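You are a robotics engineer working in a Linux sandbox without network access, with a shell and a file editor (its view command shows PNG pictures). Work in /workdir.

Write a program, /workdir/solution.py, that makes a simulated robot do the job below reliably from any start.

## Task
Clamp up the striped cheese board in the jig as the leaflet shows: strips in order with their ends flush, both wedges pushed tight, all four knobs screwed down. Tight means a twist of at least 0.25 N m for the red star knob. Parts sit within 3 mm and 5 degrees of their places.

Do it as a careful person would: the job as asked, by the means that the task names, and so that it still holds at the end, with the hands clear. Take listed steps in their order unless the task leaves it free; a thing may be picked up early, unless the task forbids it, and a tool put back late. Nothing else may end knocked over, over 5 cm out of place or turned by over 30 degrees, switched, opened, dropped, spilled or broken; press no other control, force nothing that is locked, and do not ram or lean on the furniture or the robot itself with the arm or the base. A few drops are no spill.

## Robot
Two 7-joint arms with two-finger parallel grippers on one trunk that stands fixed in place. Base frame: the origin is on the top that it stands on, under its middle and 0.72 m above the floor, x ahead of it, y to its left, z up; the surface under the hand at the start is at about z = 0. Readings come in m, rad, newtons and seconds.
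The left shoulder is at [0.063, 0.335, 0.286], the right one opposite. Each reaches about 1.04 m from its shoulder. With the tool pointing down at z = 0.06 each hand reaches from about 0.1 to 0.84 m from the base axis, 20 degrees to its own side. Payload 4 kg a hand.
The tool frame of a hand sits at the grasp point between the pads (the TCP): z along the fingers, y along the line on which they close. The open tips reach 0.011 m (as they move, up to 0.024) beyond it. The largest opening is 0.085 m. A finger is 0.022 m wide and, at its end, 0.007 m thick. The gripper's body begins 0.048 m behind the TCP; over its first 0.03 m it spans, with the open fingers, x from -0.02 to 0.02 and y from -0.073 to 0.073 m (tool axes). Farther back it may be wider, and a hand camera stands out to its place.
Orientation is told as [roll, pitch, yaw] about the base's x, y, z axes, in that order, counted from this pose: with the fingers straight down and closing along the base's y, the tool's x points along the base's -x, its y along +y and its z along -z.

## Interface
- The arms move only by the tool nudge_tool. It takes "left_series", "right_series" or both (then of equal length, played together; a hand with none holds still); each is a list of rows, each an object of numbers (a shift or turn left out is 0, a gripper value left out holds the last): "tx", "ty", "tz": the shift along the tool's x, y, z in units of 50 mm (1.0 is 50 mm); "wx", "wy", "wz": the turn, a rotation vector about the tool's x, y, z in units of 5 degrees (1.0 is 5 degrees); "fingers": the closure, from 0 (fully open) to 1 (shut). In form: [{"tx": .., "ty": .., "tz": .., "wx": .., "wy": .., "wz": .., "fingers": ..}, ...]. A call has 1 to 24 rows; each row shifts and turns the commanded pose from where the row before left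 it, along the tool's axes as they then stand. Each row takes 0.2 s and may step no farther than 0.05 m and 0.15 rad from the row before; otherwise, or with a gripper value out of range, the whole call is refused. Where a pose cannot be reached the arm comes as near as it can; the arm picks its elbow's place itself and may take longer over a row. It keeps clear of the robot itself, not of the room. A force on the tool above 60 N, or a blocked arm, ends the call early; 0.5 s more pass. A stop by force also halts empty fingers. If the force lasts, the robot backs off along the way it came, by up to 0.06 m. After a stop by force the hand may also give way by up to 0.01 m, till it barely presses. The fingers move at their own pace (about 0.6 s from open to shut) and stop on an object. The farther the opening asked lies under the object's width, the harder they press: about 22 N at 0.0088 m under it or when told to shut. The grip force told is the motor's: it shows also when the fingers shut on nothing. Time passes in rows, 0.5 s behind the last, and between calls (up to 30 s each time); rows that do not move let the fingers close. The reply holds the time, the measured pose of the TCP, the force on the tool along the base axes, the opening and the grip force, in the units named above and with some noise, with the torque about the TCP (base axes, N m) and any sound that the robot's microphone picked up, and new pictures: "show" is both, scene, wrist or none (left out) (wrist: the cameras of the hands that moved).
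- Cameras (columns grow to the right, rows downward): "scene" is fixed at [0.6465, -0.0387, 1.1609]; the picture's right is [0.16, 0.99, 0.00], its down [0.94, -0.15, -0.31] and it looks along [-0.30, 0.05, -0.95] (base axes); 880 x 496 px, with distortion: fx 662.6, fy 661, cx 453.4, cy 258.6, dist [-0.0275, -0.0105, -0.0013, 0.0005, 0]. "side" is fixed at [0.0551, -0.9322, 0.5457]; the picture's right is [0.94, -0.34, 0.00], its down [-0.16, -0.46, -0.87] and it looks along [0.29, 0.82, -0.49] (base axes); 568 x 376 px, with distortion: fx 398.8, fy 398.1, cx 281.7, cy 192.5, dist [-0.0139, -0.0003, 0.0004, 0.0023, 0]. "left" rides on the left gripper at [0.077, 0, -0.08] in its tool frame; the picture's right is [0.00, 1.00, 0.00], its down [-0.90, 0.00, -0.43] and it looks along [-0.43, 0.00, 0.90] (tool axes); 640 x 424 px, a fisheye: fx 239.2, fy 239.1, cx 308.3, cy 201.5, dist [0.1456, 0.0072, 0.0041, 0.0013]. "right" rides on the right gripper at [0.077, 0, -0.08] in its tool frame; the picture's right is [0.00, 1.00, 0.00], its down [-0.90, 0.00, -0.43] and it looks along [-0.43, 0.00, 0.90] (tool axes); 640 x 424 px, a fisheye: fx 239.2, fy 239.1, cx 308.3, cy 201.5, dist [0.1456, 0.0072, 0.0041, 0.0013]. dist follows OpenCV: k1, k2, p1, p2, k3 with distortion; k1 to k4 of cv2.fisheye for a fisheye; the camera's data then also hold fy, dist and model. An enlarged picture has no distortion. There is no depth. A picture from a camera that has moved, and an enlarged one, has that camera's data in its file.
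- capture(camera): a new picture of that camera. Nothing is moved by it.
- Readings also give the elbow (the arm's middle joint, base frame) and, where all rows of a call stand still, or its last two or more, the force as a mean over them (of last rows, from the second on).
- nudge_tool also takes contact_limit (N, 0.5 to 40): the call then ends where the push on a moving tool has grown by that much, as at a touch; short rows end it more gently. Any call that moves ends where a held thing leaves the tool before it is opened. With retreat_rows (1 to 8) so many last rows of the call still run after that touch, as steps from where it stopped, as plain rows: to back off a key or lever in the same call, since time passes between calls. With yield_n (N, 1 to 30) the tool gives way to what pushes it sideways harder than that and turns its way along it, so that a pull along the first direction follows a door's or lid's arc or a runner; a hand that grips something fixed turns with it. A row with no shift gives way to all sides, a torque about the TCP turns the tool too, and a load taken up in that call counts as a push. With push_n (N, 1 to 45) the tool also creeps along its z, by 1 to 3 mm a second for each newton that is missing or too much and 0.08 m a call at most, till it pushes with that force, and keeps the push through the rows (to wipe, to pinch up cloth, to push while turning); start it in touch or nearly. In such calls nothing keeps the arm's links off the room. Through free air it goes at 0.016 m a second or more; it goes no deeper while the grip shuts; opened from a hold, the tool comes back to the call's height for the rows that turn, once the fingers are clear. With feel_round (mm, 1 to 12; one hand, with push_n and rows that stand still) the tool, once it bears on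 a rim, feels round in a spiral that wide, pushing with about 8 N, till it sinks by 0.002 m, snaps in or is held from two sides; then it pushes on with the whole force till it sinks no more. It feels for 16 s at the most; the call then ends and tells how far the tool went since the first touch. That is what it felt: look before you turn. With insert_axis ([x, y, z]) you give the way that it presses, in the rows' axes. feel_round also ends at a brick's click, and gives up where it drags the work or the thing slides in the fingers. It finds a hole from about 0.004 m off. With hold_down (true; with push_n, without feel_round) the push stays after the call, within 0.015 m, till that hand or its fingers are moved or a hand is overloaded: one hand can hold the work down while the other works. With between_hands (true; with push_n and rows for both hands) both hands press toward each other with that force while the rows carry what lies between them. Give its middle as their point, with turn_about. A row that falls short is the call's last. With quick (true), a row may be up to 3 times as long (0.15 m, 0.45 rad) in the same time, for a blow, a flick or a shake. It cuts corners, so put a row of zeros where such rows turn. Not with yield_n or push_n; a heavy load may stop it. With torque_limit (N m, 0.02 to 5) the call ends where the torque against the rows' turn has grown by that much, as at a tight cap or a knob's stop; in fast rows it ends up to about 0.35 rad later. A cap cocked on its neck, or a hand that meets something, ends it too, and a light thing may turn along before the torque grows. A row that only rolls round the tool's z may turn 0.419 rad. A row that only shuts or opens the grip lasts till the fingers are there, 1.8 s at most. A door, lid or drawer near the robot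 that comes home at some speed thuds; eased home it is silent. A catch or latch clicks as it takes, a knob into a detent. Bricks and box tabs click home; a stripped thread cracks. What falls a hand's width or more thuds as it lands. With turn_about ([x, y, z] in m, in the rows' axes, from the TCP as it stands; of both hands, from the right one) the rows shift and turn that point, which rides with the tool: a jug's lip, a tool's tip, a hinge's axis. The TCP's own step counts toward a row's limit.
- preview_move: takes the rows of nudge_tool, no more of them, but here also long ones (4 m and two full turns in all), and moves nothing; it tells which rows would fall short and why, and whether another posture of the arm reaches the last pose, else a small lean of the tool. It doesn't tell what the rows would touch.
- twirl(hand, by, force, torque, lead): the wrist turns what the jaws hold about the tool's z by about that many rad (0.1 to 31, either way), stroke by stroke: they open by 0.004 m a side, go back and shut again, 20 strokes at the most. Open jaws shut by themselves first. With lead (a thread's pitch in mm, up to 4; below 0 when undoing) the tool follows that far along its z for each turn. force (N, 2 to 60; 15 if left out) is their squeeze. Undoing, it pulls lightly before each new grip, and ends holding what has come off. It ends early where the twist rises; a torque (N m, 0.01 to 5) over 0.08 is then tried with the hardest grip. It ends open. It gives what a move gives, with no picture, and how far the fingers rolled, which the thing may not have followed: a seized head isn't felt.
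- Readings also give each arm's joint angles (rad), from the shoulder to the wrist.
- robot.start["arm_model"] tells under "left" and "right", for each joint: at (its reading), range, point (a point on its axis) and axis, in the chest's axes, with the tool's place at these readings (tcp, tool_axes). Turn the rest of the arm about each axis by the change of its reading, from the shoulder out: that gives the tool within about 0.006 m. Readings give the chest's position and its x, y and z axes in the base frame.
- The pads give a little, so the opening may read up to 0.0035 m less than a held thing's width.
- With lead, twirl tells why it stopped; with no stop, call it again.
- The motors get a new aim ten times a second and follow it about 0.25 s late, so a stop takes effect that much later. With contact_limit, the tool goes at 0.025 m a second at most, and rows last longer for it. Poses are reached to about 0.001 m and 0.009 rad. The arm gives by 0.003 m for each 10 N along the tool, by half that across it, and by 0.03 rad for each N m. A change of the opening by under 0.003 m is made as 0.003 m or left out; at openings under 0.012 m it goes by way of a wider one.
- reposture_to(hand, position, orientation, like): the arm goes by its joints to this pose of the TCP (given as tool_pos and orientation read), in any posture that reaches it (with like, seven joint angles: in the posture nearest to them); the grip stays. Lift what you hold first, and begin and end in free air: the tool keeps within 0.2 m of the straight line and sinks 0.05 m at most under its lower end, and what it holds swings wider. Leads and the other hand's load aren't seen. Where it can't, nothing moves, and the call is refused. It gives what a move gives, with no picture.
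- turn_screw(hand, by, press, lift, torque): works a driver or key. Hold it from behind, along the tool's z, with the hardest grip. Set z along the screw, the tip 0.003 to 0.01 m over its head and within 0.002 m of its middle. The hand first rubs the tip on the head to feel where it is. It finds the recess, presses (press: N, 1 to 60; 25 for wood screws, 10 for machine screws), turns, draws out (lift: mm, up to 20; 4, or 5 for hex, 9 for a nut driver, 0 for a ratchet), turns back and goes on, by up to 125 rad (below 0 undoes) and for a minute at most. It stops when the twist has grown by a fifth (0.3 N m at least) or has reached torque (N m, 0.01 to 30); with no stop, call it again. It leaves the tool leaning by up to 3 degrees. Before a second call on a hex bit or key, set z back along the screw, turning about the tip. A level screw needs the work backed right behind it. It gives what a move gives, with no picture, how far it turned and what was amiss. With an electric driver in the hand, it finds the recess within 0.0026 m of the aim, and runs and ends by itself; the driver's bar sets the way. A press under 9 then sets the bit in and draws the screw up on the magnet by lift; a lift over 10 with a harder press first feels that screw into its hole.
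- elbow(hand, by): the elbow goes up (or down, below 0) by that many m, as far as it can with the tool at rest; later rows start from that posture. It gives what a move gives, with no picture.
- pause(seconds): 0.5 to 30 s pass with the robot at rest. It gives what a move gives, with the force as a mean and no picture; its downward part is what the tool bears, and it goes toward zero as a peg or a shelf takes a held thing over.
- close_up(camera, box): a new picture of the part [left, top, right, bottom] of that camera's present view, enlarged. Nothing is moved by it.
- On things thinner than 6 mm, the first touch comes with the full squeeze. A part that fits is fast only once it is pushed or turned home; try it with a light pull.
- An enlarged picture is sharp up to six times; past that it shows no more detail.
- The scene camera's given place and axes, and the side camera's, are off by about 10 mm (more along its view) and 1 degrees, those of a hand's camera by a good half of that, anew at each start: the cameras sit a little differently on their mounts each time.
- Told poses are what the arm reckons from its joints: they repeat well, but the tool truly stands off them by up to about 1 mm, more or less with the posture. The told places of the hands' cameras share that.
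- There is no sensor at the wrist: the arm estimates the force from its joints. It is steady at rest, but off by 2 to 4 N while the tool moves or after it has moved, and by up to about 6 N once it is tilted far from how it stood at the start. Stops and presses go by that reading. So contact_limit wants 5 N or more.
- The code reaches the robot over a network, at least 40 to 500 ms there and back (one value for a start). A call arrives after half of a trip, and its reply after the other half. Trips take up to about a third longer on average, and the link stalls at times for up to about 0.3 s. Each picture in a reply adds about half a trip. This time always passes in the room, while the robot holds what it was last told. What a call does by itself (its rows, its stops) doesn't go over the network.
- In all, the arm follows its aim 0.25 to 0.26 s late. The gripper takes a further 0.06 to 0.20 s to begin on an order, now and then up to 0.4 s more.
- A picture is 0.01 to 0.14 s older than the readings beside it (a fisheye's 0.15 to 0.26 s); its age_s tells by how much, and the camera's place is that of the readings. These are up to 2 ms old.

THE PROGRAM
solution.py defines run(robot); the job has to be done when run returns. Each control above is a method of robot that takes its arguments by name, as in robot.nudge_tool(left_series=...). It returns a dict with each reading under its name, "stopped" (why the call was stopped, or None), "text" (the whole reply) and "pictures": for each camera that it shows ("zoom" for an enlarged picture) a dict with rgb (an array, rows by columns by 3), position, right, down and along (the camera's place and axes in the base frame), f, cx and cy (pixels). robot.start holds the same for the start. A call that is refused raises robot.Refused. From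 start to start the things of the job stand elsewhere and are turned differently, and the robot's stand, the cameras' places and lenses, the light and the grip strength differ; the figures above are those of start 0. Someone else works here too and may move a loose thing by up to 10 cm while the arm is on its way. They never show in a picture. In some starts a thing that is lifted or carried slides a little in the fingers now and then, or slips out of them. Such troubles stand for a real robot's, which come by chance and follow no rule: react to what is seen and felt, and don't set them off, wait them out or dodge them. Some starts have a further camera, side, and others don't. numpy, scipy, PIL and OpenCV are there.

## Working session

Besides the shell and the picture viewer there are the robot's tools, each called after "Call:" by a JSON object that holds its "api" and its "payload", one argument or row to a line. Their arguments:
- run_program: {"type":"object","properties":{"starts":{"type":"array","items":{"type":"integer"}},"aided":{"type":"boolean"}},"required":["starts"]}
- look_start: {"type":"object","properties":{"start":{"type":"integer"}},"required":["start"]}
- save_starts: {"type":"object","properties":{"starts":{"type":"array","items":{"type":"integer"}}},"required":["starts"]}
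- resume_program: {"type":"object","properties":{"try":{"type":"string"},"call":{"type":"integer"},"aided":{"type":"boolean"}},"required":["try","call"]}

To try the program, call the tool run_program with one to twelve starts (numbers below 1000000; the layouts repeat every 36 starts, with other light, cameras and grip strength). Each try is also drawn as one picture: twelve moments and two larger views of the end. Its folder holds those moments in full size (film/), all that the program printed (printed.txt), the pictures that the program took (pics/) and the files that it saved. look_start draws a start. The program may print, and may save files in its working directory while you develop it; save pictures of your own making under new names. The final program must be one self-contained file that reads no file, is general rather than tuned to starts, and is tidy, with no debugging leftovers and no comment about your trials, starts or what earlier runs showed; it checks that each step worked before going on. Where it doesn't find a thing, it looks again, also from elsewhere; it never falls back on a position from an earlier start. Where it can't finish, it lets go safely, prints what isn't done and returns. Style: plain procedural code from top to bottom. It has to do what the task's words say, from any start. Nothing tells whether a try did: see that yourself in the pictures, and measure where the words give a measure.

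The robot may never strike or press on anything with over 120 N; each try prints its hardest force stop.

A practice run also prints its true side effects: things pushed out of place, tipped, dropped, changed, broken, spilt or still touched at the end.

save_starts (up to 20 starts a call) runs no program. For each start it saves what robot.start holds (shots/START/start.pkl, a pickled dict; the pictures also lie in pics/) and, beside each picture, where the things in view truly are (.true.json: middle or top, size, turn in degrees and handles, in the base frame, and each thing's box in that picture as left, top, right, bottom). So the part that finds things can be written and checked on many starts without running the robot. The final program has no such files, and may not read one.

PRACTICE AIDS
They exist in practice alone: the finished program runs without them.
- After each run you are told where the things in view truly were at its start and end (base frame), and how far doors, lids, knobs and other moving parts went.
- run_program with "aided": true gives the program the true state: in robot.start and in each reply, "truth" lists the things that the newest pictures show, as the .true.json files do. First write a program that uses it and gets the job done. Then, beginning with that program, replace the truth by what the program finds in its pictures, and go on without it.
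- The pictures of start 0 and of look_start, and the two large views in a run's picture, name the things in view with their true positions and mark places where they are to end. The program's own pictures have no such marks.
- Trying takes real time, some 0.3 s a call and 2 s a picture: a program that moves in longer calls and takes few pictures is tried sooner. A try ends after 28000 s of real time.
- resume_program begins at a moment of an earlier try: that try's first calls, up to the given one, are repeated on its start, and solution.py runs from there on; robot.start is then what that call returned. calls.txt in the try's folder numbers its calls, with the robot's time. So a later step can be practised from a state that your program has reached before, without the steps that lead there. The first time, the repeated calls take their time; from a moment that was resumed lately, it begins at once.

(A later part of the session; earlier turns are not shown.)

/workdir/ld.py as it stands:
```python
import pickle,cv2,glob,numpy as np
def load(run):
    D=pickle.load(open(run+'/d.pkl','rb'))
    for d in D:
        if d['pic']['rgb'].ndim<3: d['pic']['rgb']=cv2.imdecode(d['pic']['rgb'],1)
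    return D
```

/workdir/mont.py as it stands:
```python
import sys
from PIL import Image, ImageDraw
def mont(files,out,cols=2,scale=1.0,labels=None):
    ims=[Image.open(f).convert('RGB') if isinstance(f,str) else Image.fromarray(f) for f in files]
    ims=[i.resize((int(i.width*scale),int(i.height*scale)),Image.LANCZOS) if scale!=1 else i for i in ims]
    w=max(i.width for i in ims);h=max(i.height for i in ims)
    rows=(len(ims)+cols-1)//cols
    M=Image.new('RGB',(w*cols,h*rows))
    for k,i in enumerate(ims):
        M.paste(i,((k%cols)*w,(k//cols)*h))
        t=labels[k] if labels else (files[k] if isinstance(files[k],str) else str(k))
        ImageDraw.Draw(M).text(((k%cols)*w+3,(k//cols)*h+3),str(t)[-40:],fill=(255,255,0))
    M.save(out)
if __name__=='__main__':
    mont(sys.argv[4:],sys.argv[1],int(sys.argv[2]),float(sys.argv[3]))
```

```bash
cd /workdir; sed -n '/^315 /,$p' runs/038_start48/log.txt | grep -v "lies\|settled\|jig in view\|roll \|knob turn\|creep" | sed 's/  */ /g' | cut -c1-230 | head -190
```

```text
315 566s seen maple [ -0.4 -38.9 27.1 -2.7 -0.1 -0. ] 0.58 0.93
315 566s == CHECKPOINT 10 real 678 [ 0.36 -0.07]
315 566s plan left walnut [ 0.235 0.718 0.013 2.806 0.048 -0.006] hold [ 0. 0. 0.023 0. -0. 0. ] 0.03 cost 2.83 True
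318 572s look walnut [ 0.044 -0.354 0.269 -0.164 -3.835 4.06 ] 0 0.76
321 577s grip walnut 14.0 for 14.0 39.6 [ 0.077 -0.257 -0.391 1.604 -1. 0. ]
322 579s STOP nudge_tool stopped in row 4 (left hand): the held thing left the tool; the commanded pose is now the measured one []
322 579s move ended left stopped in row 4 (left hand): the held thing left the tool; the commanded pose is now the measured one [ 0.234 0.718 0.116 -3.477 0.048 0. ] [ 0.234 0.718 0.117 -3.475 0.047 -0.002] [-1.602, 0.6, -0.611, 1
322 579s LOST walnut [ 0.234 0.718 0.117 -3.475 0.047 -0.002]
322 579s == CHECKPOINT 10 real 692 [-0.61 -0.07]
322 579s SURVEY
352 625s stock 10 of 12 min 0.5398112642525923 [('walnut', array([0.239, 0.732, 0.011, 2.815, 0.05 , 0.003]))]
352 625s plan left walnut [0.239 0.732 0.011 2.815 0.05 0.003] hold [ 0. 0. 0.022 0. -0. 0. ] 0.035 cost 3.43 False
355 649s look walnut [ 0.2 -0.2 -0.3 2.1 -7.9 -3.2] 1.5707963267948966 0.74
358 654s grip walnut 18.9 for 19.0 40.4 [ 0.283 0.097 0.021 -2.255 1. 0. ]
363 663s slid -2.0 0.8817634 0.052026697
363 663s in hand walnut [ 2.1 0.1 -1.1 -1.5 -9.8 0.1] 0.77 [ 2.1 0. -2.4 -1.4 -8.9 0.1] 0.81
366 673s taken 0.014 [1.4, 2.3, 1.4]
371 684s aside right [ 0.35 0.006 0.032 -1.571 -0. -0. ]
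377 696s == CHECKPOINT 10 real 838 [-0.07 -0.35]
377 696s plan left walnut [0.35 0.06 0.009 1.571 0. 0. ] hold [ 0. 0. 0.023 0. -0. 0. ] 0.03 cost 2.89 True
382 708s look walnut [ 1.873 -2.594 0.288 2.267 6.054 0.554] 0 0.77
384 712s BLOCKED [ 0.001 -0. 0.005 -0.002 0.002 0.002]
385 714s == CHECKPOINT 10 real 853 [-0.67 -0.01]
385 714s plan left walnut [0.352 0.058 0.009 1.573 0. 0.001] hold [ 0. 0. 0.023 3.142 -0. 0. ] 0.025 cost 3.10 True
388 720s look walnut [-10.7 -1.3 -2.9 -14.1 -9.2 -4. ] 1.5707963267948966 0.00
388 720s == CHECKPOINT 10 real 860 [ 0.2 -0.01]
388 720s SURVEY
418 776s look walnut [-2.2 -1. 3.5 9.8 -5. 3.5] 0 0.00
418 776s stock 10 of 11 min 0.4678431368418745 []
418 776s plan left walnut [0.325 0.128 0.009 1.572 0. 0.022] hold [ 0. 0. 0.023 0. -0. 0. ] 0.03 cost 2.74 True
421 798s look walnut [ -0.6 -0.9 0.3 -2.9 5.6 -20. ] 0 0.79
424 804s grip walnut 14.0 for 14.0 39.6 [-0.028 0.172 -0.229 -3.678 -2. 0. ]
428 810s slid 1.4 1.188418 0.04108437
428 810s in hand walnut [-1.299 0.327 -0.427 -2.231 -3.358 -0.006] 0.80 [-1.326 0.312 -1.378 -2.36 0.462 -0.039] 0.82
430 814s down [ 0.488 -0.132 -0.652 -5.112 -3.358 -0.014] [0.1, -0.2, -1.0]
432 817s push left [-0. -0.095 0.032 4.712 -0. 0. ] cost 1.96
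437 828s pushed 22.6 of 22.0 [-0.9, -2.5, -0.6] True
440 830s seen walnut [ -3. -53.8 27.6 -1.5 0.1 0.4] 0.56 0.96
440 830s push left [-0.095 -0.061 0.057 3.156 -0.169 -0.171] cost 5.60
445 842s pushed 5.4 of 8.0 [-1.0, -0.1, -0.6] True
448 844s seen walnut [ -0.2 -54.7 27.3 3. -0.2 -0.1] 0.68 0.97
448 844s == CHECKPOINT 11 real 1002 [ 0.01 -0.05]
448 844s plan left bar [ 0.195 -0.081 0.009 1.807 0. 0.023] hold [ 0. 0. 0.024 0. -0. 0. ] 0.034 cost 3.89 True
451 850s look bar [ -0.5 -1.3 -0.3 5.6 -1.5 -24.3] 0 0.81
454 855s grip bar 17.9 for 18.0 39.7 [-0.13 0.222 -0.547 -3.671 -3. 2. ]
456 860s STOP nudge_tool stopped in row 10 (left hand): the held thing left the tool; the commanded pose is now the measured one ['heard: thud']
456 860s move ended left stopped in row 10 (left hand): the held thing left the tool; the commanded pose is now the measured one [ 0.351 0.339 0.101 -3.14 0. 0. ] [ 0.311 0.231 0.135 -3.487 0. 0.007] [0.145, 0.216, -0.255, 2.299, 
456 860s LOST bar [ 0.311 0.231 0.135 -3.487 0. 0.007]
456 860s == CHECKPOINT 11 real 1018 [-0.26 -0.05]
456 860s SURVEY
486 906s stock 9 of 10 min 0.47496165471967094 []
486 906s plan left bar [0.295 0.178 0.015 2.428 0. 0.072] hold [ 0. 0. 0.024 0. -0. 0. ] 0.034 cost 3.74 True
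489 935s look bar [ 0.4 -0.6 1.9 -0.2 -31.9 -29.5] 0 0.80
492 940s grip bar 18.4 for 18.0 39.9 [-0.244 -0.001 -0.347 1.03 2. 2. ]
496 946s slid 0.2 1.1751341 0.026101071
496 946s in hand bar [ -0.3 -0.9 -1.2 0.3 -12.5 0.1] 0.67 [ -0. -1. -2.3 -0.1 -36.5 0.1] 0.78
498 950s down [-0.016 0.033 0.673 -0.558 -5.543 0.113] [0.6, -0.6, -0.9]
500 952s push left [-0. -0.105 0.032 4.712 -0. 0. ] cost 1.98
505 963s pushed 15.3 of 14.5 [-1.0, -2.8, 0.2] True
508 966s seen bar [ -1.8 -70.3 26.7 -2.4 0.1 0.2] 0.60 1.00
508 966s push right [-0.1 -0.075 0.056 3.138 0.085 -0.085] cost 4.34
515 982s pushed 6.8 of 6.8 [1.2, 0.2, 0.6] False
518 985s seen bar [ -1.3 -71.2 26.8 0.2 0. -0.1] 0.75 1.00
518 985s == CHECKPOINT 12 real 1170 [-0.01 -0.62]
518 985s plan right wedge [ 0.465 0.188 0.016 5.862 0. -0.001] hold [-0.004 0. 0.033 0. -0.15 0. ] 0.0345 cost 2.46 True
521 993s look wedge [-3.649 -0.211 1.179 1.901 2.592 1.628] 0 0.85
524 998s grip wedge 18.4 for 18.5 39.5 [ 0.206 -0.208 0.008 -2.044 -0. 4. ]
526 1002s STOP nudge_tool stopped in row 5 (right hand): the held thing left the tool; the commanded pose is now the measured one []
526 1002s move ended right stopped in row 5 (right hand): the held thing left the tool; the commanded pose is now the measured one [ 0.289 0.329 0.112 0.089 -0.15 0. ] [ 0.315 0.308 0.115 0.012 -0.15 0. ] [1.0, 1.197, -0.953, 0.73
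526 1002s LOST wedge [ 0.315 0.308 0.115 0.012 -0.15 0. ]
526 1002s == CHECKPOINT 12 real 1185 [-0.01 -0.95]
526 1002s SURVEY
557 1052s stock 8 of 10 min 0.5447260480604825 [('wedge', array([ 0.335, 0.227, 0.011, -0.081, 0. , -0.002]))]
557 1052s plan left wedge [0.678 0.151 0.016 0.337 0. 0.002] hold [-0.002 -0.003 0.029 1.571 -0.15 -0.1 ] 0.066 cost 4.41 False
561 1084s look wedge [-0.396 -0.431 0.864 4.927 -2.071 5.857] 0 0.85
564 1090s grip wedge 50.4 for 50.0 39.3 [-0.215 0.332 0.924 1.194 0. 2. ]
565 1092s aside left [ 0.473 0.14 0.045 -3.142 -0.15 0. ]
571 1104s == CHECKPOINT 12 real 1312 [-0.35 -0.09]
571 1104s plan right wedge [0.47 0.14 0.018 1.569 0. 0. ] hold [-0.004 0. 0.033 0. -0.15 0. ] 0.0345 cost 2.43 True
576 1114s look wedge [-2.465 0.465 -1.144 -0.303 -3.3 -1.886] 0 0.78
579 1120s grip wedge 18.4 for 18.5 40.4 [ 0.408 0.279 0.209 -0.121 2. 3. ]
584 1131s in hand wedge [ 0.1 -0. -0.4 -27.8 -1.5 0.2] 0.66 [ 0.2 0. -0.6 -27.4 -2.6 0.2] 0.66
586 1135s down [ 0.67 -0.339 -0.197 0.214 -1.61 -0.653] [-0.3, -1.1, 1.3]
588 1139s drive 0.6 [-2.2, 2.6, 1.0]
589 1141s drive 0.2 [-1.0, 2.4, 1.0]
592 1144s == CHECKPOINT 13 real 1352 [ 0.05 -0.76]
592 1144s plan left wedge [ 0.335 0.227 0.011 -0.081 0. -0.002] hold [-0. -0.005 0.016 1.571 -0.45 0. ] 0.057 cost 6.46 False
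598 1162s look wedge [-0.1 0.2 -1.6 -1.9 -0.6 14.5] 1.5707963267948966 0.82
601 1168s grip wedge 50.8 for 50.0 40.0 [ 0.112 0.124 0.129 0.154 -4. 3. ]
602 1170s aside left [ 0.45 0.225 0.022 -1.571 1.021 -0. ]
609 1188s == CHECKPOINT 13 real 1395 [1.07 0.03]
609 1188s SURVEY
639 1250s stock 7 of 8 min 0.48958946648690876 []
639 1250s plan left wedge [0.452 0.24 0.016 3.06 0. 0.004] hold [ 0. 0. 0.031 0. -0. 0. ] 0.0255 cost 3.14 True
642 1274s look wedge [ 0.235 0.102 0.89 -0.95 -2.723 -4.583] 0 0.81
645 1279s grip wedge 18.9 for 18.5 39.7 [-0.165 -0.035 -0.521 -2.47 -2. -2. ]
649 1285s in hand wedge [-0.14 -0. 0.165 -2.215 -6.458 -0.196] 0.69 [-0.1 -0. 0.4 -3.1 18.2 -0.1] 0.68
651 1289s down [ 0.57 -0.527 -0.354 1.91 2.543 -2.21 ] [-1.5, 0.0, 0.5]
653 1293s drive -0.9 [1.5, 1.5, -0.8]
654 1294s drive -0.3 [1.5, 1.6, -0.8]
660 1302s seen wedge [-26.8 -88. 34.1 96.5 0.2 -0.2] 0.79 0.98
660 1302s seen wedge [ 25.9 -88.1 34.5 3045.8 1.2 0.1] 0.78 0.98
660 1302s seen maple [ -0.1 -11.4 26.9 2.4 -0.2 0. ] 0.52 0.92
660 1302s seen padauk [ -0.2 -25.5 27. 1.3 -0.3 0.3] 0.65 1.00
660 1302s seen maple [ -0.2 -39.5 27. 1.1 0. -0.2] 0.78 0.93
660 1302s seen walnut [ -0.1 -54.5 27.2 1.8 0.1 -0.1] 0.69 0.96
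660 1302s seen bar [ -1.2 -70.7 26.6 -1.1 -0.2 0.1] 0.68 1.00
663 1306s seen walnut [ -0.6 105.1 26.7 0.1 -0.2 0.8] 0.53 0.86
663 1306s seen maple [-0.7 90. 27.1 -0.6 0. -0.2] 0.74 0.94
663 1306s seen padauk [-0.7 76. 27.1 -1.2 -0.1 0. ] 0.86 1.00
663 1306s seen maple [-0.8 62. 27.2 -1.4 0.1 0.1] 0.74 0.94
663 1306s seen walnut [-1. 47. 27.3 -1.2 -0.1 -0.2] 0.74 0.93
663 1306s seen cherry [-1. 24.9 27. -2.2 -0.1 0.9] 0.57 0.81
663 1306s seen walnut [-0.7 3.1 27.4 -2.1 -0.3 -0.6] 0.64 0.93
663 1306s == CHECKPOINT 14 real 1527 [ 0.11 -0.08]
663 1306s plan left caul [0.494 0.451 0.012 1.504 0. 0.001] hold [-0.04 0. 0.022 0. -0. 0. ] 0.038 cost 1.13 True
666 1313s look caul [-0.368 -0.671 0.284 -0.374 -2.419 -1.453] 0 0.84
669 1318s grip caul 22.1 for 22.0 39.6 [ 0.078 0.29 -0.437 1.954 0. 0. ]
674 1328s slid -0.8 1.0457777 1.0457777
674 1328s in hand caul [ 0.418 1.389 -0.211 -2.72 -3.12 0.018] 0.53 [ 0.335 1.285 -1.431 -3.424 5.712 0.142] 0.53
676 1334s onto [-0.32 0.128 -0.772 -0.593 1.88 2.01 ] [-1.6, -0.3, -0.1]
679 1337s seen caul [ 65.6 -0.4 49.8 1570.8 -3.1 -0. ] 0.62 0.94
679 1337s == CHECKPOINT 15 real 1564 [ 0.18 -0.08]
679 1337s plan left caul [0.523 0.032 0.012 1.562 0. 0.008] hold [-0.04 0. 0.022 0. -0. 0. ] 0.038 cost 1.36 True
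682 1344s look caul [ 2.9 -0.1 0.1 1.2 -2. -7.3] 0 0.83
685 1350s grip caul 22.1 for 22.0 39.9 [-0.038 -0.205 -0.237 3.305 -2. -2. ]
689 1358s slid -1.0 1.4634624 1.0158948
689 1358s in hand caul [ 0.864 1.432 -0.17 1.062 -1.961 0.311] 0.60 [ 0.832 1.424 -0.4 0.997 -0.95 0.296] 0.60
692 1366s onto [-0.188 0.473 -0.386 -1.066 1.059 3.969] [-1.1, 0.3, -1.9]
695 1369s seen caul [ -65.5 0.2 49.2 1569.4 4. 0.1] 0.69 0.95
695 1369s == CHECKPOINT 16 real 1605 [ 0.31 -0.08]
695 1369s plan left knob [ 0.541 0.753 0.011 1.536 0. -0.007] hold [ 0. 0. 0.02 0. -0. 0. ] 0.0525 cost 0.65 True
698 1376s look knob [-1. -1.4 3.4 27.4 47.9 30.9] 0 0.63
701 1382s grip knob 36.3 for 36.5 39.9 [ 0.279 -0.458 -0.188 -3.826 -0. 2. ]
703 1386s STOP nudge_tool stopped in row 9 (left hand): the held thing left the tool; the commanded pose is now the measured one []
703 1386s move ended left stopped in row 9 (left hand): the held thing left the tool; the commanded pose is now the measured one [ 0.416 0.556 0.122 -2.512 0. 0. ] [ 0.474 0.649 0.116 -3.541 -0.005 -0.003] [-0.73, 0.698, -0.126, 1
703 1386s LOST knob [ 0.474 0.649 0.116 -3.541 -0.005 -0.003]
703 1386s == CHECKPOINT 16 real 1625 [-0.13 -0.08]
703 1386s SURVEY
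733 1431s stock 4 of 6 min 0.43802541 [('knob', array([0.458, 0.62 , 0.011, 1.78 , 0. , 0. ]))]
733 1431s plan left knob [ 0.501 0.829 0.011 -0.004 0. -0.006] hold [ 0. 0. 0.02 0. -0. 0. ] 0.0525 cost 0.67 True
736 1450s look knob [ 0.9 -0.3 -0.1 -15.8 -12.5 2.8] 0 0.65
739 1456s grip knob 36.3 for 36.5 39.8 [ 0.151 0.085 -0.288 0.857 2. 0. ]
743 1463s in hand knob [-4.4 0.7 2.2 9.9 36.4 -1.1] 0.58 [-6. 0.7 3.9 9.7 61.4 -0.5] 0.64
745 1467s onto [0.3 1.8 8.9 1.3 5. 3. ] [0.0, 1.5, -0.6]
782 1584s STOP nudge_tool stopped in row 9 (left hand): the torque grew by the amount asked; the commanded pose is now the measured one []
786 1592s STOP nudge_tool stopped in row 4 (left hand): the torque grew by the amount asked; the commanded pose is now the measured one []
790 1597s STOP nudge_tool stopped in row 4 (left hand): the torque grew by the amount asked; the commanded pose is now the measured one []
796 1607s push left [ 0.066 0.136 0.151 3.142 -0. 0. ] cost 0.60
801 1618s pushed 43.1 of 44.0 [-0.4, -0.6, 0.0] True
803 1620s == CHECKPOINT 17 real 1975 [-0.13 -0.08]
803 1620s plan left knob [ 0.614 0.785 0.011 0.293 0. -0.014] hold [-0.002 0.001 0.019 1.257 -0. -0.1 ] 0.0525 cost 4.07 True
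806 1627s look knob [ -0.8 -1.6 3.7 25.3 35. -10.2] 0 0.64
809 1632s grip knob 36.8 for 36.5 39.4 [-0.487 0.47 0.611 -1.697 -2. -1. ]
813 1641s in hand knob [ -2.1 -0.5 0.5 -12.8 40.5 -13.5] 0.54 [ -3.6 0.1 2.2 0.6 114.9 -14.1] 0.61
815 1644s onto [-0.2 -0.4 7.2 -3.9 -2. -2. ] [-2.4, -0.8, -0.8]
855 1774s STOP nudge_tool stopped in row 4 (left hand): the torque grew by the amount asked; the commanded pose is now the measured one []
859 1779s STOP nudge_tool stopped in row 4 (left hand): the torque grew by the amount asked; the commanded pose is now the measured one []
865 1789s push left [-0.066 -0.136 0.151 3.142 -0. 0. ] cost 1.40
870 1801s pushed 43.4 of 44.0 [-0.9, -0.9, 1.7] True
872 1804s == CHECKPOINT 18 real 2188 [-0.42 -0.07]
872 1804s plan left knob [ 0.613 0.669 0.011 1.753 0. -0.022] hold [ 0.01 -0. 0.022 3.142 -0.45 0. ] 0.0525 cost 3.98 False
876 1814s look knob [ -1.5 1.9 3.3 -14.2 -53.4 10.4] 0 0.65
879 1820s grip knob 36.3 for 36.5 39.7 [ 0.011 0.371 -0.075 -3.009 -0. -2. ]
880 1822s aside left [ 0.477 0.687 0.033 -2.356 -0.45 -0. ]
886 1833s == CHECKPOINT 18 real 2216 [ 0.11 -0.07]
886 1833s plan left knob [0.47 0.681 0.011 0.786 0. 0. ] hold [ 0. 0. 0.02 1.257 -0. 0. ] 0.0525 cost 0.61 True
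889 1840s look knob [ 2.7 -0.6 0.8 39.8 42.3 -7.3] 0 0.62
892 1846s grip knob 36.3 for 36.5 40.1 [-0.072 -0.169 -0.288 -3.733 -0. 2. ]
896 1853s in hand knob [ -0.8 -0.1 1.1 -40.2 3.4 -15.3] 0.54 [ -2. 0.1 2.6 7.7 37. -14.2] 0.58
898 1856s onto [-0.2 -0.7 7.6 -4.7 0. 2. ] [-0.3, -0.4, 0.3]
935 1975s STOP nudge_tool stopped in row 4 (left hand): the torque grew by the amount asked; the commanded pose is now the measured one []
939 1981s STOP nudge_tool stopped in row 5 (left hand): the torque grew by the amount asked; the commanded pose is now the measured one []
943 1987s STOP nudge_tool stopped in row 5 (left hand): the torque grew by the amount asked; the commanded pose is now the measured one []
949 1999s push left [ 0.066 -0.136 0.151 3.142 -0. 0. ] cost 0.90
954 2012s pushed 43.2 of 44.0 [-0.6, 0.7, 0.1] True
956 2015s == CHECKPOINT 19 real 2435 [-0.38 -0.07]
956 2015s plan left knob [0.458 0.62 0.011 1.78 0. 0. ] hold [ 0.005 -0.005 0.018 2.356 -0.45 0. ] 0.0525 cost 6.08 False
959 2020s look knob [0. 0. 0. 0. 0. 0.] 3.141592653589793 0.47
962 2026s grip knob 36.1 for 36.5 39.4 [-0.425 -0.384 0.326 -1.245 -2. 2. ]
963 2027s aside left [ 0.453 0.68 0.026 -3.142 1.021 -0. ]
969 2041s == CHECKPOINT 19 real 2461 [-1.06 -0.07]
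969 2041s SURVEY
999 2088s stock 1 of 3 min 0.5121864 [('knob', array([0.471, 0.682, 0.017, 1.466, 0. , 0. ]))]
999 2088s plan left knob [0.471 0.682 0.017 1.466 0. 0. ] hold [ 0. -0.005 0.014 -1.571 -0. 0. ] 0.0525 cost 6.54 False
1002 2108s look knob [ 1. 0. 0. 209.4 0. 0. ] 1.5707963267948966 0.50
1005 2115s grip knob 37.3 for 36.5 40.0 [ 0.327 -0.056 0.012 -3.72 2. -1. ]
1006 2117s aside left [ 0.446 0.644 0.031 -3.927 -0. 0. ]
1013 2133s == CHECKPOINT 19 real 2562 [-0.57 -0.07]
1013 2133s SURVEY
```

View /workdir/runs/038_start48/film.png

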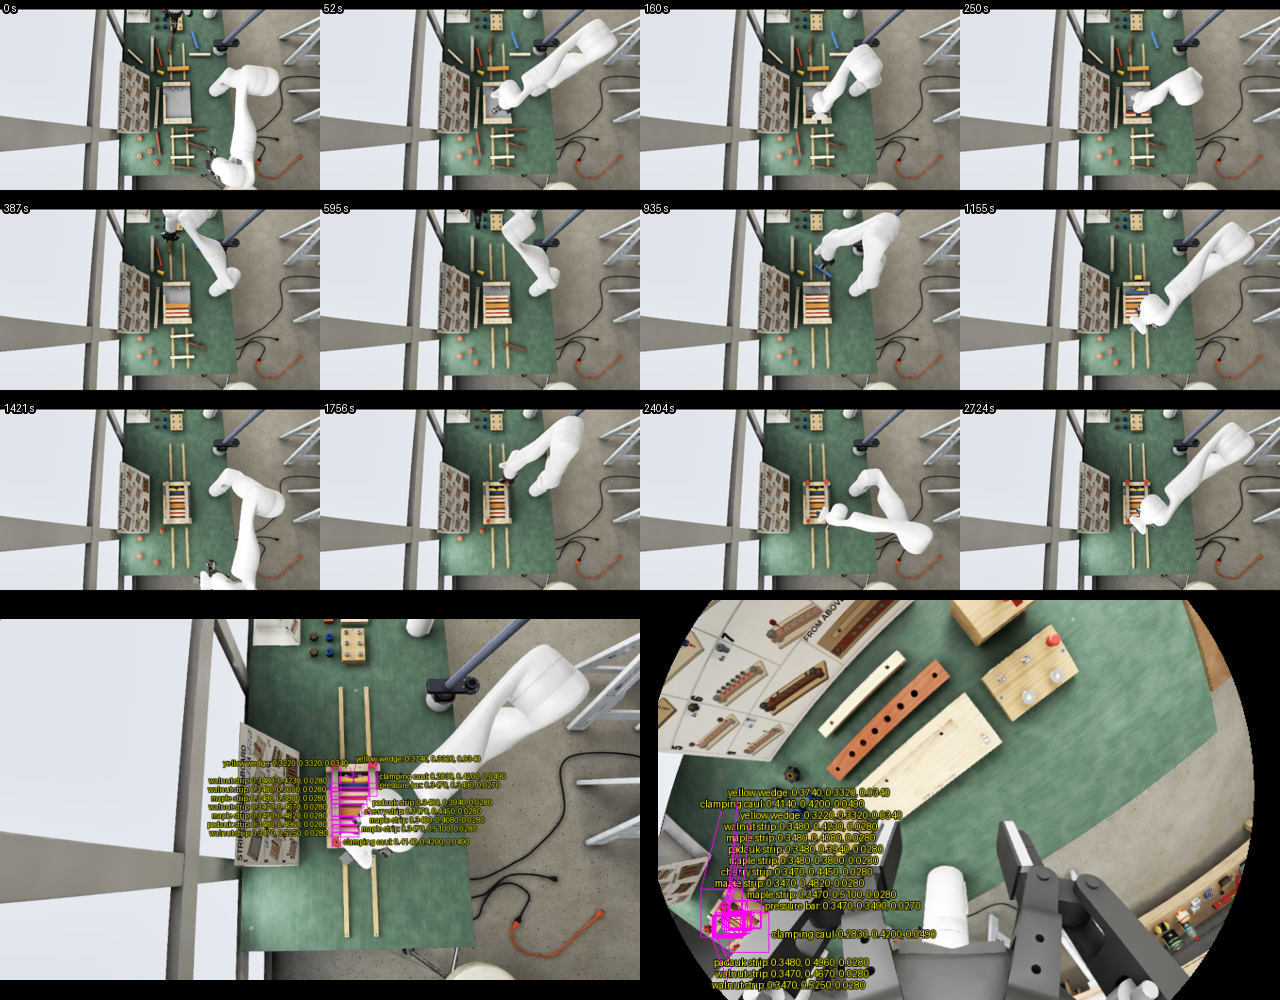

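```bash
cd /workdir; sed -n '/^956 /,/^1110 /p' runs/038_start48/log.txt | grep -v "settled\|jig in view\|roll \|knob turn\|creep" | sed 's/  */ /g' | cut -c1-200 | head -70; cat runs/038_start48/printed.txt | cut -c1-400
```

```text
956 2015s == CHECKPOINT 19 real 2435 [-0.38 -0.07]
956 2015s plan left knob [0.458 0.62 0.011 1.78 0. 0. ] hold [ 0.005 -0.005 0.018 2.356 -0.45 0. ] 0.0525 cost 6.08 False
959 2020s lies [0.461 0.625 0.011] [0.39 0.557 0.577 0.638] edges 0.27 11.2
959 2020s look knob [0. 0. 0. 0. 0. 0.] 3.141592653589793 0.47
962 2026s grip knob 36.1 for 36.5 39.4 [-0.425 -0.384 0.326 -1.245 -2. 2. ]
963 2027s aside left [ 0.453 0.68 0.026 -3.142 1.021 -0. ]
969 2041s == CHECKPOINT 19 real 2461 [-1.06 -0.07]
969 2041s SURVEY
999 2088s lies [0.461 0.665 0.011] [-0.002 0.326 0.682 0.208] edges 0.11 8.1
999 2088s stock 1 of 3 min 0.5121864 [('knob', array([0.471, 0.682, 0.017, 1.466, 0. , 0. ]))]
999 2088s plan left knob [0.471 0.682 0.017 1.466 0. 0. ] hold [ 0. -0.005 0.014 -1.571 -0. 0. ] 0.0525 cost 6.54 False
1002 2108s lies [0.457 0.697 0.011] [-0.028 0.47 0.671 0.374] edges 0.07 9.8
1002 2108s look knob [ 1. 0. 0. 209.4 0. 0. ] 1.5707963267948966 0.50
1005 2115s grip knob 37.3 for 36.5 40.0 [ 0.327 -0.056 0.012 -3.72 2. -1. ]
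1006 2117s aside left [ 0.446 0.644 0.031 -3.927 -0. 0. ]
1013 2133s == CHECKPOINT 19 real 2562 [-0.57 -0.07]
1013 2133s SURVEY
1043 2185s lies [0.467 0.623 0.011] [0.011 0.297 0.648 0.236] edges 0.08 10.9
1043 2185s stock 1 of 2 min 0.4775002 [('knob', array([ 0.454, 0.638, 0.017, -2.409, 0. , 0. ]))]
1043 2185s plan left knob [ 0.454 0.638 0.017 -2.409 0. 0. ] hold [-0. -0.014 0.012 1.571 -0.45 0. ] 0.0525 cost 4.27 False
1046 2210s look knob [ -9.8 9.8 -3.9 396.2 10.9 50.2] 0 0.25
1046 2210s == CHECKPOINT 19 real 2652 [ 0.16 -0.06]
1046 2210s SURVEY
1076 2256s lies [0.467 0.623 0.011] [-0.044 0.292 0.649 0.127] edges 0.09 13.4
1076 2256s stock 1 of 3 min 0.4792909 [('knob', array([ 0.454, 0.638, 0.017, -2.409, 0. , 0. ]))]
1076 2256s plan left knob [ 0.454 0.638 0.017 -2.409 0. 0. ] hold [-0. -0.017 0.009 -1.571 0.9 0. ] 0.0525 cost 5.17 False
1079 2283s lies [0.467 0.623 0.011] [0.025 0.405 0.791 0.325] edges 0.04 13.0
1079 2283s look knob [-1. -1. 0. 0. 0. 0.] 1.5707963267948966 0.62
1082 2289s grip knob 36.3 for 36.5 39.9 [ 0.477 1.165 0.032 0.165 -1. -2. ]
1083 2290s aside left [ 0.444 0.7 0.029 0. -0.471 0. ]
1090 2308s == CHECKPOINT 19 real 2768 [ 0.9 -0.06]
1090 2308s SURVEY
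1120 2358s lies [0.448 0.701 0.011] [0.753 0.421 0.377 0.363] edges 0.62 12.4
1120 2358s stock 1 of 2 min 0.6223216655415188 []
1120 2358s plan left knob [ 0.448 0.701 0.011 -0.013 0. 0.018] hold [ 0. 0. 0.02 0. -0. 0. ] 0.0525 cost 0.55 True
1123 2377s lies [0.448 0.701 0.011] [0.711 0.496 0.414 0.5 ] edges 0.66 12.2
1123 2377s look knob [ -0.5 -0.4 1.2 8.1 0. -10.6] 0 0.66
1126 2383s grip knob 36.3 for 36.5 39.7 [ 0.033 0.19 -0.288 0.078 4. -2. ]
1130 2390s in hand knob [ -3.3 1.4 2. -186. -7.6 -4.1] 0.58 [ -5.1 1.4 3.8 -177.3 21.4 -3. ] 0.65
1132 2394s onto [-0.3 0.9 8.3 -0.6 2. 2. ] [-0.5, 1.2, -0.5]
1169 2510s STOP nudge_tool stopped in row 5 (left hand): the torque grew by the amount asked; the commanded pose is now the measured one []
1173 2516s STOP nudge_tool stopped in row 7 (left hand): the torque grew by the amount asked; the commanded pose is now the measured one []
1177 2523s STOP nudge_tool stopped in row 7 (left hand): the torque grew by the amount asked; the commanded pose is now the measured one []
1183 2533s push left [-0.066 0.136 0.151 3.142 -0. 0. ] cost 0.58
1188 2543s pushed 43.1 of 44.0 [-0.8, -0.9, 0.9] True
1197 2559s STOP nudge_tool stopped in row 4 (left hand): the torque grew by the amount asked; the commanded pose is now the measured one []
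1201 2564s STOP nudge_tool stopped in row 4 (left hand): the torque grew by the amount asked; the commanded pose is now the measured one []
1207 2575s push left [ 0.066 0.136 0.151 3.142 -0. 0. ] cost 0.60
1212 2586s pushed 43.2 of 44.0 [0.1, -0.7, -0.2] True
1223 2606s STOP nudge_tool stopped in row 5 (right hand): the torque grew by the amount asked; the commanded pose is now the measured one []
1227 2612s STOP nudge_tool stopped in row 5 (right hand): the torque grew by the amount asked; the commanded pose is now the measured one []
1233 2624s push left [-0.066 -0.136 0.151 3.142 -0. 0. ] cost 1.40
1238 2635s pushed 43.1 of 44.0 [-0.6, 0.4, -0.2] True
1247 2649s STOP nudge_tool stopped in row 4 (left hand): the torque grew by the amount asked; the commanded pose is now the measured one []
1251 2654s STOP nudge_tool stopped in row 4 (left hand): the torque grew by the amount asked; the commanded pose is now the measured one []
1257 2663s push left [ 0.066 -0.136 0.151 3.142 -0. 0. ] cost 0.90
1262 2675s pushed 43.1 of 44.0 [-1.3, -0.5, -0.1] True
1271 2691s STOP nudge_tool stopped in row 3 (left hand): the torque grew by the amount asked; the commanded pose is now the measured one []
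1275 2695s STOP nudge_tool stopped in row 3 (left hand): the torque grew by the amount asked; the commanded pose is now the measured one []
1281 2704s push left [-0.066 0.136 0.151 3.142 -0. 0. ] cost 0.58
1286 2715s pushed 43.2 of 44.0 [-0.2, -0.6, -0.2] True
1288 2718s == CHECKPOINT 20 real 3267 [-0.01 0.02]
The board is clamped up.
time 2724 real 3272 11 surveys
```

```bash
cd /workdir; cat show.py; for s in 49 53 59 50; do echo "=== $s"; grep -n -B6 -A3 -E "NOT HOME|SURVEY" runs/038_start$s/log.txt | grep -v "settled\|jig in view\|lies" | sed 's/  */ /g' | cut -c1-210; done
```

```text
"""show.py run call,call,... [cols] [scale]: the pictures taken at these call numbers"""
import sys,glob
from mont import mont
from ld import load
D=load(sorted(glob.glob('runs/'+sys.argv[1]))[-1]);want=sys.argv[2].split(',')
D=[d for d in D if any(d['tag'].split()[0]==w or (not w.isdigit() and w in d['tag']) for w in want)]
mont([d['pic']['rgb'] for d in D],'v/a.png',int(sys.argv[3]) if len(sys.argv)>3 else 3,float(sys.argv[4]) if len(sys.argv)>4 else 0.8,labels=[d['tag'] for d in D])
=== 49
164-346 518s push right [-0.099 -0.06 0.056 3.142 0. -0.12 ] cost 4.15
165-351 527s push right [-0.003 -0.077 0.032 4.712 -0. 0. ] cost 2.15
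166-356 535s pushed 4.3 of 4.0 [0.7, -2.2, -1.3] True
168-359 538s seen walnut [ -2.9 -54.3 27. -1.1 -0. 0.3] 0.42 0.81
169-359 538s push right [-0.099 -0.06 0.056 0. -0. 0.12 ] cost 4.15
170:364 546s NOT HOME walnut
171-364 546s == CHECKPOINT 10 real 672 [-0.09 -1.28]
172:364 546s SURVEY
=== 53
17-73 144s in hand walnut [-1.354 -0.587 -0.348 1.103 6.461 -0.209] 0.62 [-0.9 -0.3 -5.7 3.7 23.7 -0.1] 0.75
19-75 148s down [ 0.05 0.026 5.732 -2.498 -1.461 1.216] [0.0, 1.3, 1.6]
20-76 149s down [ 0.15 -0.174 5.532 -1.498 -1.461 1.216] [0.4, 0.7, 1.6]
21-77 150s aside left [ 0.209 0.062 0.032 -4.713 0.006 -0. ]
22-83 162s == CHECKPOINT 0 real 226 [-0.85 -0.09]
23:83 162s SURVEY
--
91-228 410s in hand walnut [-1.188 -0.823 -0.296 1.141 3.567 -0.221] 0.62 [-1.4 -0.4 -5.2 2.2 79.6 -0.2] 0.72
93-230 413s down [-0.3 -0.1 7.5 -1.7 -1.6 0.2] [0.8, 0.6, 1.2]
94-231 415s down [ 0.1 -0.4 7.1 -1.7 0.4 2.2] [0.9, 1.4, 0.7]
95-232 416s aside left [ 0.169 0.041 0.032 -4.714 0.004 -0. ]
96-238 428s == CHECKPOINT 4 real 539 [-0.97 -0.04]
97:238 428s SURVEY
--
209-477 844s == CHECKPOINT 11 real 1026 [-0.05 0.02]
210-477 844s plan right bar [ 0.304 -0.484 0.013 2.563 -0.05 -0.429] hold [ 0. 0. 0.024 0. -0. 0. ] 0.034 cost 3.98 True
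211-480 850s look bar [ -0.2 -0. -2.8 0.9 32.3 -35.5] 0 0.65
213-483 854s grip bar 20.1 for 18.0 26.9 [0.473 0.11 1.004 2.187 5. 0. ]
214-485 857s == CHECKPOINT 11 real 1038 [-0.05 0.5 ]
215:485 857s SURVEY
--
301-619 1111s grip caul 21.9 for 22.0 26.6 [-0.034 0.485 -0.136 -1.524 -2. -2. ]
302-620 1112s STOP nudge_tool stopped in row 4 (right hand): the held thing left the tool; the commanded pose is now the measured one []
303-620 1112s move ended right stopped in row 4 (right hand): the held thing left the tool; the commanded pose is now the measured one [ 0.558 -0.412 0.114 -4.519 0. 0. ] [ 0.558 -0.412 0.115 -4.52 -0.002 -0.00
304-620 1112s LOST caul [ 0.558 -0.412 0.115 -4.52 -0.002 -0.002]
305-620 1112s == CHECKPOINT 15 real 1345 [0.06 0.1 ]
306:620 1112s SURVEY
=== 59
117-255 420s grip maple 16.0 for 16.0 28.9 [-0.184 0.301 -0.578 -2.127 -4. 2. ]
118-257 424s STOP nudge_tool stopped in row 7 (right hand): the held thing left the tool; the commanded pose is now the measured one ['heard: thud']
119-257 424s move ended right stopped in row 7 (right hand): the held thing left the tool; the commanded pose is now the measured one [ 0.342 -0.009 0.095 -3.143 0. 0. ] [ 0.331 -0.195 0.136 -3.126 0. 0.002] [0
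120-257 424s LOST maple [ 0.331 -0.195 0.136 -3.126 0. 0.002]
121-257 424s == CHECKPOINT 7 real 520 [ 0.03 -0.36]
122:257 424s SURVEY
--
186-398 665s == CHECKPOINT 11 real 823 [-0.09 -0.1 ]
187-398 665s plan right bar [ 0.245 -0.44 0.013 -0.019 -0.054 -0.024] hold [ 0.007 -0. 0.027 3.142 -0.3 0. ] 0.034 cost 5.85 True
188-401 670s look bar [ -1. 0.3 2.3 0.8 -26. 22.5] 0 0.77
190-404 674s grip bar 0.0 for 18.0 22.9 [-0.42 0.03 -0.28 -2.792 4. -2. ]
191-406 677s == CHECKPOINT 11 real 834 [-0.09 0.29]
192:406 677s SURVEY
=== 50
109-246 480s == CHECKPOINT 7 real 545 [-0.71 -0.02]
110-246 480s plan left maple [ 0.25 -0.354 0.014 -0.016 -0.056 0.002] hold [-0.015 0. 0.023 3.142 -0. 0. ] 0.032 cost 4.36 True
111-249 486s look maple [ -2.3 0.7 3.4 4.6 -41.9 0.9] 0 0.77
113-252 492s grip maple 0.0 for 16.0 30.1 [-0.166 -0.04 -0.103 -2.303 2. 2. ]
114-254 495s == CHECKPOINT 7 real 559 [-0.17 -0.02]
115:254 495s SURVEY
```

```bash
cd /workdir; sed -n '/^32[0-9] /,/^47[0-9] /p' runs/038_start49/log.txt | grep -v "settled\|jig in view\|lies" | sed 's/  */ /g' | cut -c1-200 | head -60; sed -n '344,366p' runs/038_start49/calls.txt | cut -c1-250
```

```text
321 486s pushed 21.9 of 22.0 [0.7, -4.6, -1.3] True
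324 488s seen maple [ -0.8 -39.2 27. -1.1 0.1 -0.3] 0.58 0.94
324 488s == CHECKPOINT 10 real 605 [-0.09 -0.84]
324 488s plan right walnut [ 0.332 -0.237 0.015 -0.021 0. 0.015] hold [ 0. 0. 0.023 3.142 -0. 0. ] 0.03 cost 2.82 True
327 492s look walnut [ 0.8 0.8 1.2 0.4 -20.9 -18.4] 0 0.69
330 496s grip walnut 14.0 for 14.0 29.7 [ 0.466 -0.247 -0.229 1.552 -0. -2. ]
334 501s slid 14.6 1.5582058 0.53602165
334 501s in hand walnut [-14.6 -0.3 -0.7 -1.9 5.4 0.3] 0.69 [-14.7 -0.2 -2. -2.1 18.9 0.1] 0.73
336 504s down [ 0.124 0.533 -0.695 -1.123 -3.408 -4.356] [0.2, -2.1, 0.1]
338 506s push right [-0. -0.095 0.032 4.712 -0. 0. ] cost 1.97
343 516s pushed 22.1 of 22.0 [1.0, -3.5, -0.8] True
346 518s seen walnut [ -2.5 -54.6 27. -0. 0.1 0.2] 0.43 0.81
346 518s push right [-0.099 -0.06 0.056 3.142 0. -0.12 ] cost 4.15
351 527s push right [-0.003 -0.077 0.032 4.712 -0. 0. ] cost 2.15
356 535s pushed 4.3 of 4.0 [0.7, -2.2, -1.3] True
359 538s seen walnut [ -2.9 -54.3 27. -1.1 -0. 0.3] 0.42 0.81
359 538s push right [-0.099 -0.06 0.056 0. -0. 0.12 ] cost 4.15
364 546s NOT HOME walnut
364 546s == CHECKPOINT 10 real 672 [-0.09 -1.28]
364 546s SURVEY
395 592s stock 10 of 12 min 0.47345873025067103 []
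395 592s push right [-0.02 -0.076 0.032 1.571 -0. 0. ] cost 3.07
400 622s pushed 3.7 of 3.6 [1.2, -3.4, -0.5] True
403 624s seen walnut [-19.2 -55. 27. 0.1 -0.1 1.6] 0.62 0.95
403 624s push left [-0.115 -0.06 0.056 3.142 0. -0.12 ] cost 4.90
410 641s pushed 23.4 of 24.2 [-0.8, 0.9, -0.7] True
413 644s seen walnut [ 0.1 -55.5 27.7 1.5 0.1 0.1] 0.62 0.95
413 644s == CHECKPOINT 11 real 800 [-0.67 0.03]
413 644s plan right bar [ 0.35 -0.37 0.015 -0.035 0. -0.04 ] hold [ 0.045 -0. 0.024 3.142 -0. 0. ] 0.034 cost 5.49 True
418 653s look bar [-0.1 0.5 0.2 4.5 -2.2 42.3] 0 0.73
421 657s grip bar 18.1 for 18.0 29.8 [ 0.158 -0.169 -0.347 2.811 -2. 0. ]
425 662s in hand bar [ 0.1 -0.5 0.2 -0.5 -9.3 -0.3] 0.72 [ 0.1 -0.5 0.1 -0.5 -12.2 -0.3] 0.71
425 662s aside right [ 0.21 -0.006 0.033 -1.57 -0.009 -0. ]
431 675s == CHECKPOINT 11 real 842 [-0.01 -0.68]
431 675s plan right bar [ 0.21 -0.051 0.009 1.568 0. 0. ] hold [ 0. 0. 0.024 3.142 -0. 0. ] 0.034 cost 3.90 True
434 677s look bar [ -0.5 2.4 1.6 3.1 -14.7 -11. ] 0 0.80
437 681s grip bar 18.1 for 18.0 29.9 [ 0.133 0.208 0.252 -0.391 0. 2. ]
441 686s slid 12.6 1.5224866 0.47441417
441 686s in hand bar [-12.7 -0.6 -0.4 0.1 3.2 0.3] 0.66 [-12.7 -0.5 -0.8 -1.3 23.4 0.1] 0.66
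441 686s aside right [ 0.211 -0.004 0.034 -1.571 0.003 0. ]
447 697s == CHECKPOINT 11 real 871 [-0.01 -0.64]
447 697s plan left bar [0.21 0.009 0.009 1.568 0. 0. ] hold [ 0. 0. 0.024 0. -0. 0. ] 0.034 cost 3.95 True
452 707s look bar [ 2.7 -8.6 -2.2 0.7 64.7 6.1] 0 0.56
452 707s == CHECKPOINT 11 real 881 [-0.78 0.04]
452 707s plan left bar [ 0.213 -0.005 0.009 1.57 0. 0.006] hold [ 0. 0. 0.024 0. -0. 0. ] 0.034 cost 3.96 True
455 710s look bar [-0.5 -0.5 0.8 -1.6 15.9 -6.3] 0 0.79
458 714s grip bar 18.1 for 18.0 30.4 [-0.059 -0.047 -0.046 -3.766 -0. 2. ]
462 720s slid -0.0 1.4139154 0.041990433
462 720s in hand bar [-0.168 0.147 -0.259 -2.928 -3.19 -0.051] 0.71 [ -0.1 0.1 -0.2 -3. -11. -0.1] 0.70
464 723s down [-0.161 -0.64 -0.205 -0.939 -3.189 -0.061] [0.3, 0.7, -0.2]
466 725s push left [-0. -0.105 0.032 1.571 -0. 0. ] cost 1.98
471 734s pushed 15.9 of 14.5 [0.0, -2.4, -1.0] True
344 516.8 s nudge_tool
345 518.2 s nudge_tool
346 518.2 s close_up
347 521.7 s nudge_tool
348 522.5 s reposture_to
349 523.5 s nudge_tool
350 525.5 s nudge_tool
351 526.9 s nudge_tool
352 530.1 s nudge_tool
353 530.9 s reposture_to
354 531.9 s nudge_tool
355 533.9 s nudge_tool
356 535.3 s nudge_tool
357 536.3 s nudge_tool
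358 537.6 s nudge_tool
359 537.7 s close_up
360 541.2 s nudge_tool
361 542.0 s reposture_to
362 542.9 s nudge_tool
363 545.0 s nudge_tool
364 546.4 s nudge_tool
365 547.1 s nudge_tool
366 548.1 s reposture_to
```

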